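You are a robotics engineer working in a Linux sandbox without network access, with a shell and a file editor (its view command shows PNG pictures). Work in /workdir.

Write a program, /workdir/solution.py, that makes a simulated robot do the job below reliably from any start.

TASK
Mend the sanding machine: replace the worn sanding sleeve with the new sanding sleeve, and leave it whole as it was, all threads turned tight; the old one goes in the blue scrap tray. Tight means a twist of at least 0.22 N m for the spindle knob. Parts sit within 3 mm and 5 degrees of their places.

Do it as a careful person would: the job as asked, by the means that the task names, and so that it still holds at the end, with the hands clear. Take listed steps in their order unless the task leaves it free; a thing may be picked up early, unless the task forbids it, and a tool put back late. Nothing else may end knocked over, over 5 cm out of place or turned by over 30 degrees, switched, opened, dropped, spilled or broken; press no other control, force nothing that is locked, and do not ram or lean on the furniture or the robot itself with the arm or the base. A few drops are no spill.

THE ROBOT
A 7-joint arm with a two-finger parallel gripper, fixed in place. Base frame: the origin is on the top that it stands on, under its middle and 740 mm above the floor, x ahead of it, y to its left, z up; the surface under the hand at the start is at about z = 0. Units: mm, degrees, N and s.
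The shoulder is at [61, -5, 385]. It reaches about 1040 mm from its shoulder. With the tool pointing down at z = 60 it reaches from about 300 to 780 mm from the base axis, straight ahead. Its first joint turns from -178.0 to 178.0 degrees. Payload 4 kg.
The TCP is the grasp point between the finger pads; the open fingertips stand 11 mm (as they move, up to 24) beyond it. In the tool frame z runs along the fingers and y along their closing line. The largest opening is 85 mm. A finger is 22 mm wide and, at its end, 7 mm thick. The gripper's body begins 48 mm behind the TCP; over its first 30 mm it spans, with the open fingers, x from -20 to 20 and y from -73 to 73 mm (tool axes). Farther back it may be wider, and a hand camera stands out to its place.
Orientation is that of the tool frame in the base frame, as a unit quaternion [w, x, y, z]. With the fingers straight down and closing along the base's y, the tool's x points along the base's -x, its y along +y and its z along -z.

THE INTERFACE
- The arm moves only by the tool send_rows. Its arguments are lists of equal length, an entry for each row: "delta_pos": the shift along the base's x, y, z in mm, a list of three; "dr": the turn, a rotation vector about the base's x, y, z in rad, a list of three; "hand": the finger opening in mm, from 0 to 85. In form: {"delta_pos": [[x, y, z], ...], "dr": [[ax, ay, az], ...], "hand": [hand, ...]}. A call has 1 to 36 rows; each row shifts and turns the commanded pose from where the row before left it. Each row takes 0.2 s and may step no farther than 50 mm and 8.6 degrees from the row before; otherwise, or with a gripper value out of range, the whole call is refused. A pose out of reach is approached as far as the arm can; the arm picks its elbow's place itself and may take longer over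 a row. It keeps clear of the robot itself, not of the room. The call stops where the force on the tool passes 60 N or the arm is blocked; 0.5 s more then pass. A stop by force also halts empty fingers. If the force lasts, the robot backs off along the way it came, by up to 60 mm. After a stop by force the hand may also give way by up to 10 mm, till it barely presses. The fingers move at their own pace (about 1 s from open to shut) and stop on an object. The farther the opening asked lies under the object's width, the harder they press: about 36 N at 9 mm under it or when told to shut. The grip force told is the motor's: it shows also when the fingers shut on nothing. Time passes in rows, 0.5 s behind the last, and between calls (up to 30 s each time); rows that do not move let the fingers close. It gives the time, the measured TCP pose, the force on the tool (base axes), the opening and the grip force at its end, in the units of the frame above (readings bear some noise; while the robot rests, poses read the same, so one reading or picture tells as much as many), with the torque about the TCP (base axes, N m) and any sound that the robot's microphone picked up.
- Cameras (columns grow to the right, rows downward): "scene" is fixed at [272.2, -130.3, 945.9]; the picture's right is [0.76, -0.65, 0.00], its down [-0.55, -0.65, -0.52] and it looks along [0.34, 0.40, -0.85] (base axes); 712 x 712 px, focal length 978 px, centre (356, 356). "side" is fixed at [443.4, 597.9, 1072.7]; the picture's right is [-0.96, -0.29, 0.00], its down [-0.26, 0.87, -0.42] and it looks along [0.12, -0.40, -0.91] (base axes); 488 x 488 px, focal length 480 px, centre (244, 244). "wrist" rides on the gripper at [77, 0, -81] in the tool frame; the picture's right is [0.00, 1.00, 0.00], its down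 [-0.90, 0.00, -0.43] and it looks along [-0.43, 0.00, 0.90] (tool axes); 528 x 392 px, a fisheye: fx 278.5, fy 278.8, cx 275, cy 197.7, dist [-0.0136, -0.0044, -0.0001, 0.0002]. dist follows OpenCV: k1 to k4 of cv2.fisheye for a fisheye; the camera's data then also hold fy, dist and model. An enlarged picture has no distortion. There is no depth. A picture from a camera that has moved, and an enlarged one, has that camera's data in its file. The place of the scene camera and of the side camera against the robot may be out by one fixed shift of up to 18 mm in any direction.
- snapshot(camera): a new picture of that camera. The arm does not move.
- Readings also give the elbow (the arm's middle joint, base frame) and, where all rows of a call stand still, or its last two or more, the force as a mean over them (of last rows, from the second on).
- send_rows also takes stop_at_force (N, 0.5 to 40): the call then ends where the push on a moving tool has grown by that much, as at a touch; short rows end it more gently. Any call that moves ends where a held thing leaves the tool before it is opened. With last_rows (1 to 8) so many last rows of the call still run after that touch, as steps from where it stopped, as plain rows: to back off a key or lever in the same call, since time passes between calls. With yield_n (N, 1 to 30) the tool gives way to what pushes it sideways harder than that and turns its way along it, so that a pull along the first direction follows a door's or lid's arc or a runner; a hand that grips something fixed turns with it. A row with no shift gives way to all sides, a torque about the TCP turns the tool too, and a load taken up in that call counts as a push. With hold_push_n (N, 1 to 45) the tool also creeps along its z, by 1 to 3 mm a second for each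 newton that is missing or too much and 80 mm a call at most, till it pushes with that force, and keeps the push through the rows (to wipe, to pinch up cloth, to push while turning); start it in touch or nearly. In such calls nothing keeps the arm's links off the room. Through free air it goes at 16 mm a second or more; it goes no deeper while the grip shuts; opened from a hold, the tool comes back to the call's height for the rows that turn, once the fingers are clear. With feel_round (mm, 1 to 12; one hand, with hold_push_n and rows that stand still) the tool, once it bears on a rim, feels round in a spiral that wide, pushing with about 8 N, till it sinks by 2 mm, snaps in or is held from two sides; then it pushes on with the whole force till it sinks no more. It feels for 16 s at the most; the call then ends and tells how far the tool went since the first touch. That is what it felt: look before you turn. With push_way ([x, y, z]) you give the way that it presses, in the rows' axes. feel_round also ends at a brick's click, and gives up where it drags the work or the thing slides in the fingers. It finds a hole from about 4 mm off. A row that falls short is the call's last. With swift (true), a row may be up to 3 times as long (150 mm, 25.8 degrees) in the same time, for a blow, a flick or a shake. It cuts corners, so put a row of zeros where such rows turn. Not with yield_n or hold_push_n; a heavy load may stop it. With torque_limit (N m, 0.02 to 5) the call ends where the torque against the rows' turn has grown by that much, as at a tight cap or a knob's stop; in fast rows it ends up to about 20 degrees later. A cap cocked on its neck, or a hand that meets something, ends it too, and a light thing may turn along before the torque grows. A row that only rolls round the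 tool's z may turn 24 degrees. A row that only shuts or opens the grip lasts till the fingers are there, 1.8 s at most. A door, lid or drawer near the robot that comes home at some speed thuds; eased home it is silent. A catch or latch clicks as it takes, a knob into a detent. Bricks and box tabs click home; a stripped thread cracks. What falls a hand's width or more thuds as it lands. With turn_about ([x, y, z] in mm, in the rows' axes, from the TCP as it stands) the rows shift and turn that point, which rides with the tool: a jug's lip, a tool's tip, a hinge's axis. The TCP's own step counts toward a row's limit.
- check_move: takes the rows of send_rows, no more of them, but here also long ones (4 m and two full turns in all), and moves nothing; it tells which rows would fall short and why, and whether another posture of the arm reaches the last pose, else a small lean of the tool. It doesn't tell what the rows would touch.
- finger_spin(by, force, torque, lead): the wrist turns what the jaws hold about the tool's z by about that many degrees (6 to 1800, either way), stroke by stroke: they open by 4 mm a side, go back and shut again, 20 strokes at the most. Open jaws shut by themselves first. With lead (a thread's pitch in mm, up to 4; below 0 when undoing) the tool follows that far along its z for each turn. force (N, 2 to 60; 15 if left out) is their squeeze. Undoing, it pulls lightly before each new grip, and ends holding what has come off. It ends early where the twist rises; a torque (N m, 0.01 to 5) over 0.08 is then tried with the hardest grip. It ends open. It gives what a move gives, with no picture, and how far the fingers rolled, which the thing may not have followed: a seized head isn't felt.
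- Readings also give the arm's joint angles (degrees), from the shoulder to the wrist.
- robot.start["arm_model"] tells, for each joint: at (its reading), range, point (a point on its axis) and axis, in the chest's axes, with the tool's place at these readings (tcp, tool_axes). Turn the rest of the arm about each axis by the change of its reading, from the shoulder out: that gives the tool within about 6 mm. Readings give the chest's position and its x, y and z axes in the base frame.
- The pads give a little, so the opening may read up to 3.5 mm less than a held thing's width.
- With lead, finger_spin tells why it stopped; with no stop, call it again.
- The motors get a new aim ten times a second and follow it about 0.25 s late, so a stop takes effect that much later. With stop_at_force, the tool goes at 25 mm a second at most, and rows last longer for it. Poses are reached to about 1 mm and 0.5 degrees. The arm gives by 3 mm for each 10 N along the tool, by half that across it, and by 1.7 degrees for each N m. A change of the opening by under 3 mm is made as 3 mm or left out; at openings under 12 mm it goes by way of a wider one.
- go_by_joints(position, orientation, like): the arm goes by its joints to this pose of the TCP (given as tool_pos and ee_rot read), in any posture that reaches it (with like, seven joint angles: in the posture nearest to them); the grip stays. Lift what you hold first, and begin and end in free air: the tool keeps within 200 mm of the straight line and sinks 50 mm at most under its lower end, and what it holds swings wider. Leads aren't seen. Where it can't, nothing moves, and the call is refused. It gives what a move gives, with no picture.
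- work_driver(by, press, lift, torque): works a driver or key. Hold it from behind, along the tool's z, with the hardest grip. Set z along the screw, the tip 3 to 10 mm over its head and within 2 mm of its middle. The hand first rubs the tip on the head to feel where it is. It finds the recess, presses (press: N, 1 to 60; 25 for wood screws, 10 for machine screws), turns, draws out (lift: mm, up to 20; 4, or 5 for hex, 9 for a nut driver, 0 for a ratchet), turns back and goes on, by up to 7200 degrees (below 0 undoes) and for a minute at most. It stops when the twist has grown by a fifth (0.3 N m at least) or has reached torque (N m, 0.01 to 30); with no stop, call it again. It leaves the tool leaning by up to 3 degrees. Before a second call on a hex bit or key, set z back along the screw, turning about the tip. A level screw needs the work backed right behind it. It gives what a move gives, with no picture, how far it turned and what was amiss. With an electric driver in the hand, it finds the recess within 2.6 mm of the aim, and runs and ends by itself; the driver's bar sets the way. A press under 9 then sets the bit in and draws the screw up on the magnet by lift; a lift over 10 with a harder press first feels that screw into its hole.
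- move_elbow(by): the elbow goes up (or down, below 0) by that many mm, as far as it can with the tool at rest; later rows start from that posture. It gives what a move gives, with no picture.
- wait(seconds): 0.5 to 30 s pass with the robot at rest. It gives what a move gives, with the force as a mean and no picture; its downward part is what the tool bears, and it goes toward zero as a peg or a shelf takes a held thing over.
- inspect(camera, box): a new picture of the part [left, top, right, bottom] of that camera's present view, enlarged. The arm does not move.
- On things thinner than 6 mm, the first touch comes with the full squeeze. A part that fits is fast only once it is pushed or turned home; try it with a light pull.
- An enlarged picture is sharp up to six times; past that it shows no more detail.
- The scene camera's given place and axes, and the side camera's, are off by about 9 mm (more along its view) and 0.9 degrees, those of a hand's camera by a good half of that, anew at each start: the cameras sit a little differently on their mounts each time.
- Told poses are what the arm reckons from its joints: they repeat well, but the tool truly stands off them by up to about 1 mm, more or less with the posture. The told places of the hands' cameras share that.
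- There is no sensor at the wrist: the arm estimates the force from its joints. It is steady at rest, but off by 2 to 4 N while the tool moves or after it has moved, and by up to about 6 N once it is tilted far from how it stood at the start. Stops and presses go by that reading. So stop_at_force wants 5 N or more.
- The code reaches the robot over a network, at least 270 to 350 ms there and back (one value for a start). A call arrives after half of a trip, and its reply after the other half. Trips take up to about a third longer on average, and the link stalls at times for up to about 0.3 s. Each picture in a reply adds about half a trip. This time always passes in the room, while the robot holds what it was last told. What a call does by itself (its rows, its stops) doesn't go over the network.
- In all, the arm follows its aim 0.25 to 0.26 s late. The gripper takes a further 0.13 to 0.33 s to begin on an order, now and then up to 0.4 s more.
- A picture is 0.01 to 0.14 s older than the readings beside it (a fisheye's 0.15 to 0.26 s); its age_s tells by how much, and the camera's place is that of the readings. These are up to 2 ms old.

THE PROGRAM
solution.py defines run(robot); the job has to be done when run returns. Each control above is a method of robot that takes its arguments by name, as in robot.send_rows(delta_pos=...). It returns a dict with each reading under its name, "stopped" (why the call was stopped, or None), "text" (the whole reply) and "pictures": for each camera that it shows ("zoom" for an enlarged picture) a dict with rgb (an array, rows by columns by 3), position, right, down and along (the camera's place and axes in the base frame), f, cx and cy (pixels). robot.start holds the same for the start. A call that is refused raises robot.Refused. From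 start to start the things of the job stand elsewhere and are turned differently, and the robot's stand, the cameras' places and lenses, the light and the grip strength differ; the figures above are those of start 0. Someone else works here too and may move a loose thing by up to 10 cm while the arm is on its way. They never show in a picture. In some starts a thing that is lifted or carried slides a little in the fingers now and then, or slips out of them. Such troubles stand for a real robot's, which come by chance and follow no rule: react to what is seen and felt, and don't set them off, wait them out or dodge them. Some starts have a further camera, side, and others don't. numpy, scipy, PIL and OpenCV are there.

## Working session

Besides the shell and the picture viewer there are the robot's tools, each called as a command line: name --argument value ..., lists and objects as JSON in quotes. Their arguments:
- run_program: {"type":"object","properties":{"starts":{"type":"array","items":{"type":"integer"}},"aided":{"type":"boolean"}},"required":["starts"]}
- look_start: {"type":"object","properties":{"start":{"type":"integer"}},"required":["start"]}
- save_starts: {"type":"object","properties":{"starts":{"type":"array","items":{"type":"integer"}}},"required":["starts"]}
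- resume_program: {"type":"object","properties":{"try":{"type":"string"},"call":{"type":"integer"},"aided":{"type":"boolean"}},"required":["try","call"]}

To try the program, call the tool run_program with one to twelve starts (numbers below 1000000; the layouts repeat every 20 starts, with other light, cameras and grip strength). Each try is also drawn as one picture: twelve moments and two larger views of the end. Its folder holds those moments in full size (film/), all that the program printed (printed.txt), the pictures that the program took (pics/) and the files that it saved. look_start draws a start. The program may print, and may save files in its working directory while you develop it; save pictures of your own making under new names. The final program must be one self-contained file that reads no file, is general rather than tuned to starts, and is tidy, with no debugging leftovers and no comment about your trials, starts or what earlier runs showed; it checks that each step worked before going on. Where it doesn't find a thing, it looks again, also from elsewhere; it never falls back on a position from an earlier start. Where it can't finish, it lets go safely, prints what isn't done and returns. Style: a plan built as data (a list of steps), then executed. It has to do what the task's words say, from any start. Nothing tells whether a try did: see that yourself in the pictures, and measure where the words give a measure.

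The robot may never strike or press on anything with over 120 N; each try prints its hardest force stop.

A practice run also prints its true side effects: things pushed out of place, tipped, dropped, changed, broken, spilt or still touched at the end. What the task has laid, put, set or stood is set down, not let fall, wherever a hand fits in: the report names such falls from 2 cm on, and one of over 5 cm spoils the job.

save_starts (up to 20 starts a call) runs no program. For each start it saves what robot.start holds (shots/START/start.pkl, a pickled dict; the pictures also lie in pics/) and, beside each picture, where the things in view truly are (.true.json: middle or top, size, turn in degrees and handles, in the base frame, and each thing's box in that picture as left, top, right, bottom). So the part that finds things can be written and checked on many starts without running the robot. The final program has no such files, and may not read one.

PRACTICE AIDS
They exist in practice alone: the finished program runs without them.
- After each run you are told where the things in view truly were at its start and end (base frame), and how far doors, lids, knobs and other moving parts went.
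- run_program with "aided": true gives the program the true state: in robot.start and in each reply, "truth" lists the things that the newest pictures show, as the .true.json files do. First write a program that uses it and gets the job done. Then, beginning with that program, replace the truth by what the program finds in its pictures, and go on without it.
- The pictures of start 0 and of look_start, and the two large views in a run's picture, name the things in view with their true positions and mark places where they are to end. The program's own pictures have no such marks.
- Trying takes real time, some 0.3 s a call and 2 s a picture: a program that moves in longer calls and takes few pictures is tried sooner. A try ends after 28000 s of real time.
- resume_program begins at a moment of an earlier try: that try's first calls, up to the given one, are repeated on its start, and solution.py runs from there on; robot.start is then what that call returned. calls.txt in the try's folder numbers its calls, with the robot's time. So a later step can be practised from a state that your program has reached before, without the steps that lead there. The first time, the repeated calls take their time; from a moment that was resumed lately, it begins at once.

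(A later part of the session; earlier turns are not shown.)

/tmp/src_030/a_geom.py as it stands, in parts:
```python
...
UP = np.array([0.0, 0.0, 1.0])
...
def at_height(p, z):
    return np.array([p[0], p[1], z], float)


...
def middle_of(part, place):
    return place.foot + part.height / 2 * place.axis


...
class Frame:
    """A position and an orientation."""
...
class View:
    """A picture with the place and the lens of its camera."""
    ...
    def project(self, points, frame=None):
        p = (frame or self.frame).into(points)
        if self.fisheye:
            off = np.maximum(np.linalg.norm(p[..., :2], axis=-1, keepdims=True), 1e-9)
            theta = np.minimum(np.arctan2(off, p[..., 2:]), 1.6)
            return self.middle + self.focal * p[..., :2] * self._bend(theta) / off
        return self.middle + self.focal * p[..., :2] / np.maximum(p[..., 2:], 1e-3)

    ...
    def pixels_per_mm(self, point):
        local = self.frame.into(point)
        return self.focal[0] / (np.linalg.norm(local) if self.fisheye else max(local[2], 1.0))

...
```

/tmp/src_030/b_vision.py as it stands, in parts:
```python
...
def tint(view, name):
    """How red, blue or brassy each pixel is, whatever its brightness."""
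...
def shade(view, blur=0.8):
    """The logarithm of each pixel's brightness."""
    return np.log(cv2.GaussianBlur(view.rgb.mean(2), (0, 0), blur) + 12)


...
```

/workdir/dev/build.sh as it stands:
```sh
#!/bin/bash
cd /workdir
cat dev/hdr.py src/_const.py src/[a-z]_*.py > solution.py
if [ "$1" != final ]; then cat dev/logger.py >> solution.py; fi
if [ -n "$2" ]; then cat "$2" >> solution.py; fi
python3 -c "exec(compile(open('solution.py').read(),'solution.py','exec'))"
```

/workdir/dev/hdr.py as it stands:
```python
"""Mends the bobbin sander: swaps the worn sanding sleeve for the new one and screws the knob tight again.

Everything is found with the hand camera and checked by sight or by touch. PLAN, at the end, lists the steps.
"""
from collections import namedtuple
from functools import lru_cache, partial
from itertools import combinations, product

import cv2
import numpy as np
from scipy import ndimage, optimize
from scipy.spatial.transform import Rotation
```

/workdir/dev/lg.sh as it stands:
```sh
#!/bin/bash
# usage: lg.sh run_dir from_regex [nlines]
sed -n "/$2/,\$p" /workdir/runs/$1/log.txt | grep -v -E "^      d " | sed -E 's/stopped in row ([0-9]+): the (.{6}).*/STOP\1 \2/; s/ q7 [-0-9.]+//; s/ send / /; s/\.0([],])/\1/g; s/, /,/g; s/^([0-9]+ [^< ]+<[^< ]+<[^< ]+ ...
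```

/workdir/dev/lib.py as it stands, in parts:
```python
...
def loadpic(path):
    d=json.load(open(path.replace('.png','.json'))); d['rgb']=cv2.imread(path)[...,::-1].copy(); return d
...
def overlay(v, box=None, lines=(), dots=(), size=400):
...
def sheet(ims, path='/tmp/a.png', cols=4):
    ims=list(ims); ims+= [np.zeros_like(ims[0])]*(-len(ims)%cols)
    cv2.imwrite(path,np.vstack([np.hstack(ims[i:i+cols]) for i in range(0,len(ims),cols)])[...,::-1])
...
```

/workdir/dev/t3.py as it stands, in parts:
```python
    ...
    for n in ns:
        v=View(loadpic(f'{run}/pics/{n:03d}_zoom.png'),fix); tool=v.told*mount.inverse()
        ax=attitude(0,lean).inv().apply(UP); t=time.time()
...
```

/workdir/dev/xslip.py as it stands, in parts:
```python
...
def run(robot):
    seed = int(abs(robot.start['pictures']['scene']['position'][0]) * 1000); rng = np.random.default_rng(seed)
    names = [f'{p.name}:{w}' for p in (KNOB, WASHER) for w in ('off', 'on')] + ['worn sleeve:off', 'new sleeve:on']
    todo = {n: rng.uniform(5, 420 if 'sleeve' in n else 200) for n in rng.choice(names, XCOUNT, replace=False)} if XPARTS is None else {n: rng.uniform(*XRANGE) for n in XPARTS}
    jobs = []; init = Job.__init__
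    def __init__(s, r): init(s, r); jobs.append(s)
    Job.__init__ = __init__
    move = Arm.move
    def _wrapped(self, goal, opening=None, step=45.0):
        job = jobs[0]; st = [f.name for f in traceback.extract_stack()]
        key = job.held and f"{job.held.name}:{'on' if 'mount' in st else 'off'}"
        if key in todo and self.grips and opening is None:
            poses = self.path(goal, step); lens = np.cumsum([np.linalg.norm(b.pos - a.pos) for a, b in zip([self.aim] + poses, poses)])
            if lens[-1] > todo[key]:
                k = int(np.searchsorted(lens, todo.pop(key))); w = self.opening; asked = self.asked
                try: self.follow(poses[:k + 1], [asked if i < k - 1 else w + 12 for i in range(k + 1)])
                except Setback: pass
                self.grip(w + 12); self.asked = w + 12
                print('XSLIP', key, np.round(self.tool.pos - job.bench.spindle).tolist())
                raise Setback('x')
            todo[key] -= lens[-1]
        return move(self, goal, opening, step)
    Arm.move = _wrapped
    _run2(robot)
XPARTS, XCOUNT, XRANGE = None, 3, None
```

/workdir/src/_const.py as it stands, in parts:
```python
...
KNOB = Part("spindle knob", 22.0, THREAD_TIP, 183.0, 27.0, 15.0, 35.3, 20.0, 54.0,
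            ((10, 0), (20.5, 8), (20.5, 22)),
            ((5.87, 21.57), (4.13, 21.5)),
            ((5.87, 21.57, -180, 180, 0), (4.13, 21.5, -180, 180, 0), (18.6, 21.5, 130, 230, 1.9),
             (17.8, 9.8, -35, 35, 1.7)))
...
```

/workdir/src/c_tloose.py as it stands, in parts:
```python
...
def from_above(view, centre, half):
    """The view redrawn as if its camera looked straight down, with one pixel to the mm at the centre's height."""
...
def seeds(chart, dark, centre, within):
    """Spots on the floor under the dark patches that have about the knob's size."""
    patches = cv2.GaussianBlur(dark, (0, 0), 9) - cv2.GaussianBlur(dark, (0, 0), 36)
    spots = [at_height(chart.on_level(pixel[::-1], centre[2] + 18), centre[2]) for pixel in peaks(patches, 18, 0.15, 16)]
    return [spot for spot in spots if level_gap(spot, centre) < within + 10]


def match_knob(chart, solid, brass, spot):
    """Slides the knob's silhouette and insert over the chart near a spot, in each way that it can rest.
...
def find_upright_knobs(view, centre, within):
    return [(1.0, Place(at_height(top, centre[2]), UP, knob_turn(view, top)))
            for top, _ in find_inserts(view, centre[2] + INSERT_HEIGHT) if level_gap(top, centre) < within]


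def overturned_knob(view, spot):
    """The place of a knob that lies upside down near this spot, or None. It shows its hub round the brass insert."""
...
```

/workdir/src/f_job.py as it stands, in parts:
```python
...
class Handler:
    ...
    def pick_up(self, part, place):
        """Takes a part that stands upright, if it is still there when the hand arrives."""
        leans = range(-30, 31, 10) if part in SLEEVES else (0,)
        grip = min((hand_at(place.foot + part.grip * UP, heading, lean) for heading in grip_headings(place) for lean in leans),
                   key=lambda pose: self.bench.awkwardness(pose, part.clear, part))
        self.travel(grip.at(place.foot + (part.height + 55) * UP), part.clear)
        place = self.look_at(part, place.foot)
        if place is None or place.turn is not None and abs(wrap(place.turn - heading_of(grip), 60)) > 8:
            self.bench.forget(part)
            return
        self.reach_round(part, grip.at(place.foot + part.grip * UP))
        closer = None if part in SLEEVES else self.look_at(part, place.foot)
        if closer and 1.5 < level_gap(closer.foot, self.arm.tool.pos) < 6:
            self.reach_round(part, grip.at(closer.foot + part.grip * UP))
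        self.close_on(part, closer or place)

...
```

View /tmp/a.png

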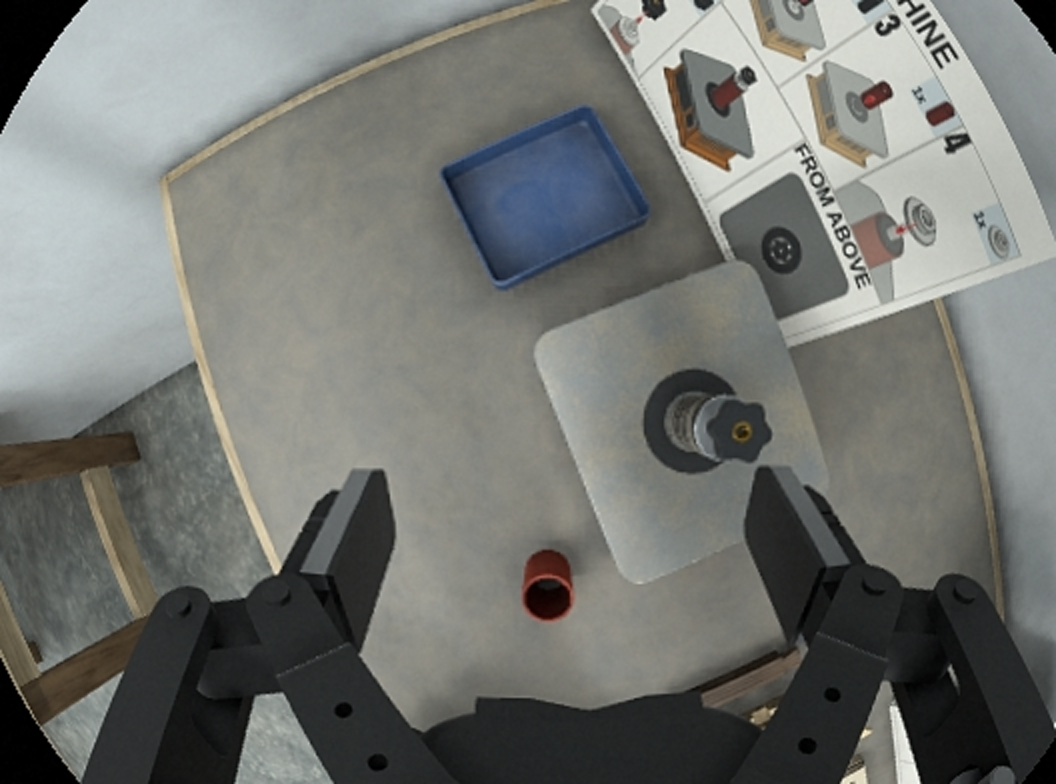

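```bash
cd /workdir && python3 - <<'E'
def sub(path, old, new):
    s=open(path).read(); assert s.count(old)==1,(path,old,s.count(old)); open(path,'w').write(s.replace(old,new))
sub('src/f_job.py','(part.height + 55) * UP','(part.height + 36) * UP')
s=open('dev/xslip.py').read().replace("XPARTS, XCOUNT, XRANGE = None, 3, None","XPARTS, XCOUNT, XRANGE = None, 2, None").replace("+ ['worn sleeve:off', 'new sleeve:on']","+ ['new sleeve:on']")
open('dev/xslip.py','w').write(s)
E
dev/build.sh dev dev/xslip.py
```

```text
(no output)
```

run_program --starts '[120,121,122,123,124,125,126,127,128,129]' --aided true

```text
start 120: the program ran to its end; ended at 468 s after 230 calls; force stops 0; side effects: none; picture: runs/033_start120/film.png
truly, at the start (base frame, mm): new sanding sleeve middle [332.0, 182.0, 38.0], turned 134.0 degrees; clamping washer middle [594.0, 127.0, 170.0], turned -135.0 degrees; spindle knob middle [594.0, 127.0, 187.0], turned -135.0 degrees; worn sanding sleeve middle [594.0, 127.0, 124.0], turned -135.0 degrees; bobbin scrap top [778.0, 324.0, 4.0], turned -150.0 degrees
truly, at the end (base frame, mm): new sanding sleeve middle [594.0, 128.0, 124.0], turned 116.0 degrees; clamping washer middle [594.0, 127.0, 170.0], turned -96.0 degrees; spindle knob middle [521.0, 150.0, 95.0], turned 161.0 degrees; worn sanding sleeve middle [780.0, 326.0, 42.0], turned -125.0 degrees; bobbin scrap top [778.0, 324.0, 4.0], turned -150.0 degrees; sanding machine leaflet middle [947.0, 93.0, 133.0], turned -135.0 degrees; blue scrap tray middle [778.0, 324.0, 18.0], turned -150.0 degrees
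XSLIP spindle knob:off [-77.0, 3.0, 164.0]
unscrew the spindle knob and put it aside: x
XSLIP clamping washer:off [-1.0, 10.0, 241.0]
take off the clamping washer and put it aside: x
set the knob on its thread: the fingers met something beside the spindle knob
set the knob on its thread: the fingers met something beside the spindle knob
set the knob on its thread: the arm did not get to its pose (out of reach)
set the knob on its thread: the arm did not get to its pose (out of reach)
set the knob on its thread: the arm did not get to its pose (out of reach)
let go: the arm did not get to its pose (out of reach)
Not done: set the knob on its thread; screw the knob tight; draw the hand back

start 121: the program ran to its end; ended at 538 s after 236 calls; force stops 0; side effects: none; picture: runs/033_start121/film.png
truly, at the start (base frame, mm): new sanding sleeve middle [338.0, 188.0, 38.0], turned -87.0 degrees; clamping washer middle [330.0, 360.0, 170.0], turned -90.0 degrees; spindle knob middle [330.0, 360.0, 187.0], turned -90.0 degrees; worn sanding sleeve middle [330.0, 360.0, 124.0], turned -90.0 degrees; bobbin scrap top [297.0, 627.0, 4.0], turned -85.0 degrees
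truly, at the end (base frame, mm): new sanding sleeve middle [331.0, 360.0, 124.0], turned -69.0 degrees; clamping washer middle [330.0, 360.0, 170.0], turned -53.0 degrees; spindle knob middle [330.0, 360.0, 187.0], turned -163.0 degrees; worn sanding sleeve middle [297.0, 628.0, 42.0], turned -73.0 degrees; bobbin scrap top [297.0, 627.0, 4.0], turned -85.0 degrees; walnut cross rail middle [300.0, 65.0, 9.0], turned 0.0 degrees; long maple rail middle [315.0, -5.0, 9.0], turned 0.0 degrees
XSLIP spindle knob:off [-67.0, -41.0, 126.0]
unscrew the spindle knob and put it aside: x
XSLIP new sleeve:on [7.0, -172.0, 236.0]
slide the new sleeve onto the drum: x
Done.

start 122: the program ran to its end; ended at 543 s after 246 calls; force stops 0; side effects: none; picture: runs/033_start122/film.png
truly, at the start (base frame, mm): new sanding sleeve middle [18.0, -318.0, 38.0], turned 153.0 degrees; clamping washer middle [92.0, -559.0, 170.0], turned 135.0 degrees; spindle knob middle [92.0, -559.0, 187.0], turned 135.0 degrees; worn sanding sleeve middle [92.0, -559.0, 124.0], turned 135.0 degrees; bobbin scrap top [279.0, -713.0, 4.0], turned 141.0 degrees
truly, at the end (base frame, mm): new sanding sleeve middle [93.0, -559.0, 124.0], turned 178.0 degrees; clamping washer middle [93.0, -558.0, 170.0], turned 134.0 degrees; spindle knob middle [92.0, -559.0, 187.0], turned -177.0 degrees; worn sanding sleeve middle [277.0, -715.0, 42.0], turned 147.0 degrees; bobbin scrap top [279.0, -714.0, 4.0], turned 141.0 degrees; walnut cross rail middle [-95.0, -329.0, 9.0], turned -135.0 degrees; long maple rail middle [-155.0, -290.0, 9.0], turned -135.0 degrees
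XSLIP new sleeve:on [-37.0, 120.0, 279.0]
slide the new sleeve onto the drum: x
XSLIP spindle knob:on [8.0, 78.0, 154.0]
set the knob on its thread: x
Done.

start 123: the program ran to its end; ended at 462 s after 192 calls; force stops 0; side effects: none; picture: runs/033_start123/film.png
truly, at the start (base frame, mm): new sanding sleeve middle [342.0, 372.0, 38.0], turned -155.0 degrees; clamping washer middle [330.0, 560.0, 170.0], turned -90.0 degrees; spindle knob middle [330.0, 560.0, 187.0], turned -90.0 degrees; worn sanding sleeve middle [330.0, 560.0, 124.0], turned -90.0 degrees; bobbin scrap top [185.0, 749.0, 4.0], turned -87.0 degrees; walnut cross rail middle [300.0, 265.0, 9.0], turned 0.0 degrees
truly, at the end (base frame, mm): new sanding sleeve middle [331.0, 560.0, 124.0], turned -146.0 degrees; clamping washer middle [330.0, 560.0, 170.0], turned -74.0 degrees; spindle knob middle [330.0, 560.0, 187.0], turned -27.0 degrees; worn sanding sleeve middle [186.0, 751.0, 42.0], turned -33.0 degrees; bobbin scrap top [185.0, 749.0, 4.0], turned -87.0 degrees; walnut cross rail middle [300.0, 265.0, 9.0], turned 0.0 degrees; long maple rail middle [315.0, 195.0, 9.0], turned 0.0 degrees; blue scrap tray middle [185.0, 749.0, 18.0], turned -87.0 degrees
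XSLIP spindle knob:off [-57.0, -55.0, 164.0]
unscrew the spindle knob and put it aside: x
XSLIP clamping washer:on [68.0, -40.0, 199.0]
put the clamping washer back: x
Done.

start 124: the program ran to its end; ended at 518 s after 216 calls; force stops 0; side effects: none; picture: runs/033_start124/film.png
truly, at the start (base frame, mm): new sanding sleeve middle [278.0, -377.0, 38.0], turned -96.0 degrees; clamping washer middle [233.0, -629.0, 170.0], turned 135.0 degrees; spindle knob middle [233.0, -629.0, 187.0], turned 135.0 degrees; worn sanding sleeve middle [233.0, -629.0, 124.0], turned 135.0 degrees; bobbin scrap top [430.0, -742.0, 4.0], turned 129.0 degrees
truly, at the end (base frame, mm): new sanding sleeve middle [233.0, -630.0, 124.0], turned -116.0 degrees; clamping washer middle [233.0, -630.0, 170.0], turned -172.0 degrees; spindle knob middle [233.0, -629.0, 187.0], turned 149.0 degrees; worn sanding sleeve middle [431.0, -742.0, 42.0], turned 155.0 degrees; bobbin scrap top [431.0, -743.0, 4.0], turned 129.0 degrees; walnut cross rail middle [46.0, -400.0, 9.0], turned -135.0 degrees; long maple rail middle [-14.0, -361.0, 9.0], turned -135.0 degrees; long maple rail middle [-71.0, -304.0, 9.0], turned -135.0 degrees
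XSLIP clamping washer:on [-45.0, -17.0, 243.0]
put the clamping washer back: x
XSLIP spindle knob:on [-7.0, 78.0, 154.0]
set the knob on its thread: x
Done.

start 125: the program ran to its end; ended at 442 s after 188 calls; force stops 0; side effects: none; picture: runs/033_start125/film.png
truly, at the start (base frame, mm): new sanding sleeve middle [389.0, 19.0, 38.0], turned 103.0 degrees; clamping washer middle [594.0, 127.0, 170.0], turned -135.0 degrees; spindle knob middle [594.0, 127.0, 187.0], turned -135.0 degrees; worn sanding sleeve middle [594.0, 127.0, 124.0], turned -135.0 degrees; bobbin scrap top [684.0, 332.0, 4.0], turned -116.0 degrees; walnut cross rail middle [364.0, -60.0, 9.0], turned -45.0 degrees; long maple rail middle [325.0, -120.0, 9.0], turned -45.0 degrees
truly, at the end (base frame, mm): new sanding sleeve middle [595.0, 127.0, 124.0], turned 115.0 degrees; clamping washer middle [594.0, 128.0, 170.0], turned -132.0 degrees; spindle knob middle [594.0, 127.0, 187.0], turned -82.0 degrees; worn sanding sleeve middle [684.0, 332.0, 42.0], turned -101.0 degrees; bobbin scrap top [685.0, 332.0, 4.0], turned -116.0 degrees; walnut cross rail middle [364.0, -60.0, 9.0], turned -45.0 degrees; long maple rail middle [325.0, -120.0, 9.0], turned -45.0 degrees; blue scrap tray middle [685.0, 332.0, 18.0], turned -116.0 degrees
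XSLIP spindle knob:off [-40.0, 2.0, 243.0]
unscrew the spindle knob and put it aside: x
XSLIP clamping washer:off [-1.0, -0.0, 210.0]
take off the clamping washer and put it aside: x
Done.

start 126: the program ran to its end; ended at 615 s after 268 calls; force stops 0; side effects: none; picture: runs/033_start126/film.png
truly, at the start (base frame, mm): new sanding sleeve middle [581.0, 10.0, 38.0], turned 0.0 degrees; clamping washer middle [665.0, 198.0, 170.0], turned -135.0 degrees; spindle knob middle [665.0, 198.0, 187.0], turned -135.0 degrees; worn sanding sleeve middle [665.0, 198.0, 124.0], turned -135.0 degrees; bobbin scrap top [732.0, 447.0, 4.0], turned -147.0 degrees; cabinet door leaflet middle [370.0, -441.0, 133.0], turned -135.0 degrees; long maple rail middle [339.0, -106.0, 9.0], turned -45.0 degrees; long maple rail middle [396.0, -50.0, 9.0], turned -45.0 degrees; walnut cross rail middle [435.0, 11.0, 9.0], turned -45.0 degrees
truly, at the end (base frame, mm): new sanding sleeve middle [665.0, 198.0, 124.0], turned 62.0 degrees; clamping washer middle [665.0, 198.0, 170.0], turned -127.0 degrees; spindle knob middle [665.0, 198.0, 187.0], turned -139.0 degrees; worn sanding sleeve middle [734.0, 448.0, 42.0], turned -100.0 degrees; bobbin scrap top [732.0, 448.0, 4.0], turned -147.0 degrees; walnut cross rail middle [435.0, 11.0, 9.0], turned -45.0 degrees; long maple rail middle [396.0, -50.0, 9.0], turned -45.0 degrees
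XSLIP new sleeve:on [-1.0, -0.0, 278.0]
slide the new sleeve onto the drum: x
XSLIP spindle knob:on [-22.0, -0.0, 241.0]
set the knob on its thread: x
Done.

start 127: the program ran to its end; ended at 452 s after 203 calls; force stops 0; side effects: none; picture: runs/033_start127/film.png
truly, at the start (base frame, mm): new sanding sleeve middle [306.0, 141.0, 38.0], turned 150.0 degrees; clamping washer middle [488.0, 92.0, 170.0], turned -135.0 degrees; spindle knob middle [488.0, 92.0, 187.0], turned -135.0 degrees; worn sanding sleeve middle [488.0, 92.0, 124.0], turned -135.0 degrees; bobbin scrap top [632.0, 283.0, 4.0], turned -131.0 degrees
truly, at the end (base frame, mm): new sanding sleeve middle [488.0, 93.0, 124.0], turned -180.0 degrees; clamping washer middle [488.0, 92.0, 170.0], turned -92.0 degrees; spindle knob middle [488.0, 92.0, 187.0], turned 46.0 degrees; worn sanding sleeve middle [634.0, 283.0, 42.0], turned -112.0 degrees; bobbin scrap top [632.0, 283.0, 4.0], turned -131.0 degrees; walnut cross rail middle [258.0, -96.0, 9.0], turned -45.0 degrees; long maple rail middle [219.0, -156.0, 9.0], turned -45.0 degrees
XSLIP spindle knob:off [-78.0, 6.0, 126.0]
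unscrew the spindle knob and put it aside: x
XSLIP clamping washer:on [58.0, 45.0, 200.0]
put the clamping washer back: x
Done.

start 128: the program ran to its end; ended at 438 s after 183 calls; force stops 0; side effects: none; picture: runs/033_start128/film.png
truly, at the start (base frame, mm): new sanding sleeve middle [103.0, -237.0, 38.0], turned -179.0 degrees; clamping washer middle [57.0, -523.0, 170.0], turned 135.0 degrees; spindle knob middle [57.0, -523.0, 187.0], turned 135.0 degrees; worn sanding sleeve middle [57.0, -523.0, 124.0], turned 135.0 degrees; bobbin scrap top [275.0, -615.0, 4.0], turned 114.0 degrees
truly, at the end (base frame, mm): new sanding sleeve middle [57.0, -524.0, 124.0], turned 170.0 degrees; clamping washer middle [57.0, -524.0, 170.0], turned 124.0 degrees; spindle knob middle [57.0, -523.0, 187.0], turned -179.0 degrees; worn sanding sleeve middle [276.0, -617.0, 42.0], turned -178.0 degrees; bobbin scrap top [275.0, -616.0, 4.0], turned 114.0 degrees; walnut cross rail middle [-131.0, -294.0, 9.0], turned -135.0 degrees; blue scrap tray middle [275.0, -616.0, 18.0], turned 114.0 degrees; long maple rail middle [-191.0, -255.0, 9.0], turned -135.0 degrees; sanding machine leaflet middle [39.0, -784.0, 133.0], turned 139.0 degrees
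XSLIP spindle knob:off [12.0, 77.0, 126.0]
unscrew the spindle knob and put it aside: x
XSLIP clamping washer:off [77.0, 8.0, 241.0]
take off the clamping washer and put it aside: x
Done.

start 129: the program ran to its end; ended at 502 s after 215 calls; force stops 0; side effects: none; picture: runs/033_start129/film.png
truly, at the start (base frame, mm): new sanding sleeve middle [495.0, 232.0, 38.0], turned 52.0 degrees; clamping washer middle [629.0, 163.0, 170.0], turned -135.0 degrees; spindle knob middle [629.0, 163.0, 187.0], turned -135.0 degrees; worn sanding sleeve middle [629.0, 163.0, 124.0], turned -135.0 degrees; bobbin scrap top [811.0, 347.0, 4.0], turned -135.0 degrees
truly, at the end (base frame, mm): new sanding sleeve middle [630.0, 163.0, 124.0], turned -147.0 degrees; clamping washer middle [630.0, 163.0, 170.0], turned -156.0 degrees; spindle knob middle [629.0, 163.0, 187.0], turned -136.0 degrees; worn sanding sleeve middle [811.0, 348.0, 42.0], turned -126.0 degrees; bobbin scrap top [811.0, 347.0, 4.0], turned -135.0 degrees; walnut cross rail middle [400.0, -25.0, 9.0], turned -45.0 degrees; long maple rail middle [361.0, -85.0, 9.0], turned -45.0 degrees
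XSLIP new sleeve:on [-29.0, 15.0, 279.0]
slide the new sleeve onto the drum: x
XSLIP clamping washer:on [-9.0, 38.0, 243.0]
put the clamping washer back: x
Done.
```

```bash
cd /workdir && dev/lg.sh 033_start120 'XSLIP spindle' 16; echo ...; grep -v '  d ' runs/033_start120/log.txt | grep -B32 -m1 'fingers met' | sed -E 's/ q7 [-0-9.]+//; s/ send / /; s/\.0([],])/\1/g; s/, /,/g' | cut -c1-200 | grep -v insp;  grep -B3 'out of reach)' runs/033_start120/log.txt | grep -v '  d ' | cut -c1-330 | head -12
```

```text
!! XSLIP spindle knob:off [-77,3,164]
!! unscrew the spindle knob and put it aside: x
49 grip<recover t164.8 [516.7,130.1,164.2] sw133 l-0 F[-1.6,1.7,1.6] M-0.12 o67.1 g0.1
50 move<recover t166.8 [515.9,130.9,234.6] sw133 l-0 F[-1,2.8,0.2] M0.06 o67.1 g0.1
51 move<travel<look_down_on t171.7 [560.2,119.5,331] sw0 l25 F[-2.9,3.6,2.1] M-0.46 o85.3 g0.0
52 insp look<spot<search<locate<put_aside
      T rubber drum [594,127,125] yaw -135.0 tilt 0
    = spot [[1.16,[[510.53,69.16,106],[-0,-0,-1],32]]]
53 move<travel<look_down_on t174.6 [404,94.1,289.9] sw-0 l25 F[-1.6,2.7,2.4] M-0.03 o85.3 g0.0
54 insp look<spot<confirm<search
    = spot [[1.16,[[511.06,70.22,106],[-0,-0,-1],31]]]
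55 move<travel<look_down_on t176.9 [483.1,-10.2,289.6] sw0 l25 F[-3.6,3.8,2.9] M-0.29 o85.3 g0.1
56 insp look<spot<confirm<search
    = spot [[1.08,[[511.21,70.43,106],[-0,-0,-1],29]]]
    = confirm [[511.06,70.22,106],[-0,-0,-1],31]
57 move<travel<reach_round t180.2 [593.8,126.4,234.5] sw0 l-0 F[-0.5,-0.3,0.8] M0.03 o46.3 g0.1
...
    = spot []
173 move<travel<look_down_on t383.4 [630.8,320,329.3] sw0 l25 F[-1.8,2,0.8] M-0.03 o85.3 g0.0
    = spot []
175 move<travel<look_down_on t387.6 [492.1,-76.7,329.6] sw0 l25 F[-2.2,2.1,0.8] M0.05 o85.3 g0.0
    = spot []
177 move<travel<look_down_on t392.1 [775.8,164.5,331.2] sw0 l25 F[-2.3,2.4,0.1] M-0.31 o85.3 g0.0
    = spot [[0.64,[[861.64,163.01,8.54],[-0.74,0,0.67],None]]]
179 move<travel<look_down_on t395.7 [792.7,105.6,288.9] sw-1 l25 F[-1.8,0.2,4] M0.04 o85.3 g0.0
    = spot []
181 move<travel<look_down_on t397.7 [780.3,200.7,290] sw1 l25 F[-1.7,2.8,1] M-0.08 o85.3 g0.1
    = spot [[0.6,[[862.03,156.77,8.54],[-0.74,0,0.67],None]]]
183 move<travel<look_down_on t399.6 [791.8,153.6,289.8] sw-0 l25 F[-2.3,2.3,2.1] M-0.17 o85.3 g0.0
    = spot [[0.64,[[861.2,163.89,8.54],[-0.74,0,0.67],None]]]
    = confirm [[861.2,163.89,8.54],[-0.74,0,0.67],None]
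185 move<travel<reach_round t402.3 [836.6,161.1,233.3] sw-11 l20 F[-1,2.2,1.1] M-0.14 o66.3 g0.1
186 move<travel<reach_round t403.9 [846,163.9,100.8] sw-11 l20 F[-1.4,3.2,4.9] M-0.11 o66.3 g0.0
      T sanding machine leaflet [922,116,133] [420,193,265] yaw -137.0 tilt 0
187 feel<reach_round<pick_up_fallen t406.0 [845.3,163.9,82.7] sw-11 l20 F[-2,4.5,2.5] M-0.17 o67.1 g0.0 stopped in row 6: the force on the tool changed by as much as was asked; the commanded pose now 
      T sanding machine leaflet [923,115,133] [420,193,265] yaw -137.0 tilt 0
188 feel<reach_round<pick_up_fallen t407.5 [846.3,164,79.1] sw-11 l20 F[-3.4,3.9,2.7] M-0.09 o67.1 g0.0 stopped in row 4: the force on the tool changed by as much as was asked; the commanded pose now 
      T sanding machine leaflet [926,113,133] [420,193,265] yaw -136.0 tilt 0
189 feel<reach_round<pick_up_fallen t409.1 [845.6,164.2,71.2] sw-11 l20 F[-2.8,1.1,3.8] M-0.2 o67.1 g0.1 stopped in row 4: the force on the tool changed by as much as was asked; the commanded pose now
      T sanding machine leaflet [929,111,133] [420,193,265] yaw -136.0 tilt 0
190 feel<reach_round<pick_up_fallen t410.8 [845.8,164.1,63.9] sw-11 l20 F[-1.3,1.7,1.4] M-0.01 o67.1 g0.1 stopped in row 4: the force on the tool changed by as much as was asked; the commanded pose no
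      T sanding machine leaflet [931,108,133] [420,193,265] yaw -136.0 tilt 0
!! set the knob on its thread: the fingers met something beside the spindle knob
220 send move<travel<reach_round t451.1 [889.2, 135.0, 111.8] sw2 l31 F[-9.2, 7.1, 15.6] M-0.48 o68.1 g1.9 q7 -7.7
!! set the knob on its thread: the arm did not get to its pose (out of reach)
--
222 send move<recover t455.4 [886.9, 129.0, 169.2] sw2 l30 F[-3.7, 1.7, 1.0] M-0.28 o85.3 g0.1 q7 -4.9
!! set the knob on its thread: the arm did not get to its pose (out of reach)
--
225 send move<travel<reach_round t459.4 [889.0, 134.2, 113.3] sw2 l31 F[-12.7, 4.7, 16.4] M-0.42 o68.1 g2.1 q7 -6.7
!! set the knob on its thread: the arm did not get to its pose (out of reach)
--
227 send move<recover<withdraw t463.2 [887.3, 126.9, 168.0] sw2 l30 F[-4.6, 1.5, 3.2] M-0.13 o85.3 g0.2 q7 -3.6
!! let go: the arm did not get to its pose (out of reach)
```

```bash
cd /workdir && dev/lg.sh 033_start120 '<pick_up_fallen' 34 | grep -v '^[0-9]* insp'; for s in 121 122 124 126 129; do echo "$s: $(grep -E '= (confirm|pick_up_fallen)' runs/033_start$s/log.txt | sed -E 's/ +//g; s/=confirm\[\[[^]]*\],/ C/; s/=pick_up_fallen/ F/' | tr -d '\n' | cut -c1-400)"; done
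```

```text
137 feel<reach_round<pick_up_fallen t311.2 [502.5,75.6,106.7] sw-37 l60 F[-1.3,3.6,4.6] M-0.28 o66.0 g0.0
138 grip<close_on<pick_up_fallen t313.1 [502.4,75.6,106.9] sw-37 l60 F[-1.4,3.5,4.7] M-0.27 o35.6 g36.7
139 move<pick_up_fallen t314.7 [501.8,75.7,177.6] sw-37 l60 F[-1.3,2.5,-0.2] M-0.14 o35.6 g37.2
      T spindle knob [511,71,166] yaw -88.0 tilt 180 rel [-4.9,-0.4,14.7]
    = pick_up_fallen -60.0
140 move<travel<park t316.6 [502.1,75,232.9] sw-37 l35 F[-1.5,1.8,2.3] M-0.23 o35.6 g36.8
      T spindle knob [506,73,218] yaw -91.0 tilt 155 rel [-5,-0.2,14.7]
141 move<travel<park t320.7 [535.9,59.8,232.5] sw-99 l-35 F[-4.2,2.2,-1.7] M-0.35 o35.6 g36.3
      T spindle knob [537,72,223] yaw 174.0 tilt 85 rel [-4.6,-0.5,14.8]
142 move<travel<park t322.2 [535.5,59.6,118.6] sw-100 l-60 F[-5.2,5.1,-1.2] M-0.95 o35.6 g36.5
      T spindle knob [537,75,115] yaw 160.0 tilt 60 rel [-4.5,-0.6,15.2]
143 feel<lower<park t324.8 [535.5,59.2,106] sw-99 l-60 F[-5.4,4,1.4] M-0.61 o35.6 g36.7 STOP9 force 
      T spindle knob [536,74,102] yaw 160.0 tilt 60 rel [-3.9,0.3,14.8]
144 feel<lower<park t326.4 [535.6,59.2,106] sw-99 l-60 F[-5.7,4,1.1] M-0.74 o35.6 g36.6 STOP3 force 
      T spindle knob [537,74,102] yaw 160.0 tilt 60 rel [-3.9,-0.6,14.9]
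    = lower -0.02
145 grip<let_go<park t327.9 [535.6,59.2,105.9] sw-99 l-60 F[-5.4,3.1,-0.3] M-0.68 o55.1 g0.1
      T spindle knob [540,49,98] yaw 160.0 tilt 50 rel [11.8,-4.9,-4.7]
146 move<let_go<park t329.1 [534.5,59.8,176.4] sw-99 l-60 F[-6.4,5.5,-0.5] M-0.94 o55.1 g0.0
      T spindle knob [541,49,98] yaw 160.0 tilt 50
147 move<travel<look_down_on t330.7 [535.6,59,232.8] sw-99 l-35 F[-1.7,0.8,-1.2] M-0.26 o55.1 g0.0
148 move<travel<look_down_on t335.6 [559.6,119.5,330.4] sw0 l25 F[-1.6,1.4,-0.9] M-0.07 o85.3 g0.1
    = spot [[1.21,[[538.02,57.1,92.54],[0.25,-0.7,0.67],None]]]
150 move<travel<look_down_on t338.4 [425.1,51.1,289.9] sw0 l25 F[-1.9,2.7,2.3] M-0.13 o85.3 g0.2
    = spot [[1.15,[[532.88,53.91,92.54],[0.48,-0.57,0.67],None]]]
152 move<travel<look_down_on t341.5 [541,-21.7,290.3] sw0 l25 F[-2.9,2.9,-0.9] M-0.21 o85.3 g0.1
    = spot [[1.25,[[536.38,57.16,92.54],[0.37,-0.64,0.67],None]]]
    = confirm [[536.38,57.16,92.54],[0.37,-0.64,0.67],None]
154 move<travel<reach_round t347.0 [546.2,42.3,232.9] sw116 l30 F[-2.2,1.3,0.6] M-0.13 o66.3 g0.2
155 move<travel<reach_round t348.2 [545.4,42.7,182.2] sw116 l30 F[-1.4,0.8,-0.1] M-0.17 o66.3 g0.0
156 feel<reach_round<pick_up_fallen t351.9 [544.8,42.6,112.7] sw116 l30 F[-2.7,1.1,3.2] M-0.1 o66.3 g0.0
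121:  C[0.0,0.0,1.0],None]=confirmNone C[-0.0,-0.0,-1.0],13.0] C[-0.97,-0.23,0.0],None] F60.0 C[0.0,0.0,1.0],None] F-60.0 C[0.0,0.0,1.0],2.0]
122:  C[0.0,0.0,1.0],None] C[-0.55,0.84,0.0],None] F0.0 C[0.56,0.83,0.0],None] F-50.0 C[0.0,0.0,1.0],None] C[0.0,0.0,1.0],52.0]
124:  C[0.0,0.0,1.0],None] C[0.0,0.0,1.0],None] C[0.0,0.0,1.0],6.0]
126:  C[0.0,0.0,1.0],None] C[-0.37,-0.93,0.0],None] F-60.0 C[0.0,0.0,1.0],None] C[0.0,0.0,1.0],None] C[-0.0,-0.0,-1.0],0.0] F-60.0 C[0.0,0.0,1.0],27.0]
129:  C[0.0,0.0,1.0],None] C[0.0,0.0,1.0],None] C[0.0,0.0,1.0],None]
```

```bash
cd /workdir && dev/lg.sh 033_start120 '^156 send' 24; ls runs/033_start120/pics | grep 'zoom.png' | tr '\n' ' ' | sed 's/_zoom.png//g'; grep calibrate runs/033_start120/log.txt | tail -1; grep -E '^(14[89]|16[0-9]) ' runs/033_start120/log.txt | grep -c insp;  grep -E '^[0-9]+ insp' runs/033_start120/log.txt | awk '{printf "%s ", $1}'
```

```text
156 feel<reach_round<pick_up_fallen t351.9 [544.8,42.6,112.7] sw116 l30 F[-2.7,1.1,3.2] M-0.1 o66.3 g0.0
157 grip<close_on<pick_up_fallen t353.7 [544.9,42.4,113.2] sw116 l30 F[-2.9,0.9,3.7] M-0.11 o40.8 g37.0
      T spindle knob [541,50,98] yaw 161.0 tilt 49 rel [-0.2,0.4,17.4]
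158 move<pick_up_fallen t355.4 [545.5,42.2,183.3] sw116 l30 F[-2.9,2.5,0.3] M-0.14 o40.8 g36.5
      T spindle knob [542,49,168] yaw 161.0 tilt 49 rel [-1,0.4,17.1]
    = pick_up_fallen -18.0
159 move<travel<park t357.0 [544.9,42.2,240.3] sw116 l30 F[-0.9,1,-1.6] M0.01 o40.8 g36.4
      T spindle knob [541,49,225] yaw 161.0 tilt 49 rel [-0.8,0,17.2]
160 move<travel<park t359.4 [517,154.7,239.7] sw115 l-18 F[-0.5,-0.4,1.3] M-0.04 o40.8 g37.1
      T spindle knob [521,151,224] yaw 161.0 tilt 1 rel [-0.2,0.5,16.6]
161 move<travel<park t360.9 [517.5,154,122.2] sw115 l-18 F[1.5,-0.2,0.5] M-0.18 o40.8 g36.5
      T spindle knob [521,150,106] yaw 161.0 tilt 1 rel [0,-0.1,17]
162 feel<lower<park t363.4 [517.4,154,111.2] sw115 l-18 F[0.5,1.8,2.9] M0.0 o40.8 g36.6 STOP8 force 
      T spindle knob [521,150,95] yaw 161.0 tilt 1 rel [-0.1,0,17.1]
163 feel<lower<park t365.0 [517.6,154,111.2] sw115 l-18 F[-0.4,3.2,3.1] M-0.04 o40.8 g36.8 STOP4 force 
    = lower 0.67
164 grip<let_go<park t366.5 [517.7,154,111.2] sw115 l-18 F[-0.1,3.1,2.7] M-0.05 o60.3 g0.1
      T spindle knob [521,150,95] yaw 161.0 tilt 0 rel [0.2,-0.2,17]
165 move<let_go<park t367.7 [517.5,153.9,181.3] sw116 l-18 F[0.6,1,0.6] M-0.04 o60.3 g0.1
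166 move<travel<look_down_on t369.1 [517.2,153.7,233.1] sw115 l-18 F[-0.7,1.9,0.5] M-0.05 o60.3 g0.1
167 move<travel<look_down_on t373.9 [558.9,119.2,329.1] sw0 l25 F[-3.8,2.6,1.9] M-0.09 o85.3 g0.0
168 insp look<spot<search<park<take
    = spot []
169 move<travel<look_down_on t377.2 [416.9,272.4,329] sw0 l25 F[-2.2,3.1,2.1] M-0.23 o85.3 g0.1
008 010 013 015 019 025 028 030 062 072 074 076 083 091 093 096 098 100 121 124 131 132 143 146 149 154 155 164 181 183 185 202 204 206 208 210 212 215 217 219 231 233 235 237 249 251 253 255     = calibrate [[[-2.01, 1.83, 1.63], [-0.21, -0.45, -0.12]], [593.96, 126.97, 0.03], 0.37]
2
6 8 10 12 15 20 22 24 44 52 54 56 62 69 71 73 75 77 95 98 104 105 115 118 120 125 126 134 149 151 153 168 170 172 174 176 178 180 182 184 195 197 199 201 212 214 216 218 
```

```bash
cd /workdir && cat > /tmp/v.py <<'E'
exec(open('/workdir/dev/lib.py').read())
fix=Frame([-2.01, 1.83, 1.63],Rotation.from_rotvec([-0.21, -0.45, -0.12],degrees=True))
ims=[]
v=View(loadpic(f'runs/033_start120/pics/202_zoom.png'),fix); c=np.array([594,127,84.]); k=np.array([521,150,84.])
ims.append(overlay(v,size=400))
p=v.project(k+12*UP); r=35*v.pixels_per_mm(k); ims.append(overlay(v,(p[0]-r,p[1]-r,p[0]+r,p[1]+r),size=400))
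chart = from_above(v, c + 12 * UP, 200)
level = shade(chart, 0.5)
around = ndimage.percentile_filter(level[::8, ::8], 70, size=11)
dark = np.clip((cv2.resize(around, level.shape) - level - 0.25) / 0.45, 0, 1)
brass = np.clip((tint(chart, "brass") - 0.06) / 0.08, 0, 1)
ims.append((np.dstack([dark,np.maximum(dark,brass),dark])[:400,:400]*255).astype(np.uint8))
for spot in seeds(chart,dark,c,150):
    s,pl=match_knob(chart,np.maximum(dark,brass),brass,spot)
    print(spot,round(s,2),pl.foot,pl.axis,overturned_knob(v,at_height(middle_of(KNOB,pl),84)),find_upright_knobs(v,at_height(middle_of(KNOB,pl),84),6))
print(v.pixels_per_mm(k), tint(v,'brass')[int(p[1])-15:int(p[1])+15,int(p[0])-15:int(p[0])+15].max())
sheet(ims,cols=3)
E
python3 /tmp/v.py
```

```text
[524.21 148.63  84.  ] 1.02 [523.21 149.63  84.  ] [0. 0. 1.] None []
[703.97  89.69  84.  ] 0.4 [717.39  82.62 102.69] [-0.77  0.64  0.  ] None []
[596.9  159.44  84.  ] 0.44 [581.14 168.77 102.69] [ 0.34 -0.94  0.  ] None []
[571.36 103.45  84.  ] 0.43 [560.93  98.38 102.69] [0.77 0.64 0.  ] None []
[745.22  96.57  84.  ] 0.53 [755.72  85.04 102.69] [-0.5   0.87  0.  ] None []
[726.56 208.55  84.  ] 0.23 [736.47 199.72 102.69] [-0.17  0.98  0.  ] None []
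1.1573607348211725 0.32741025
```

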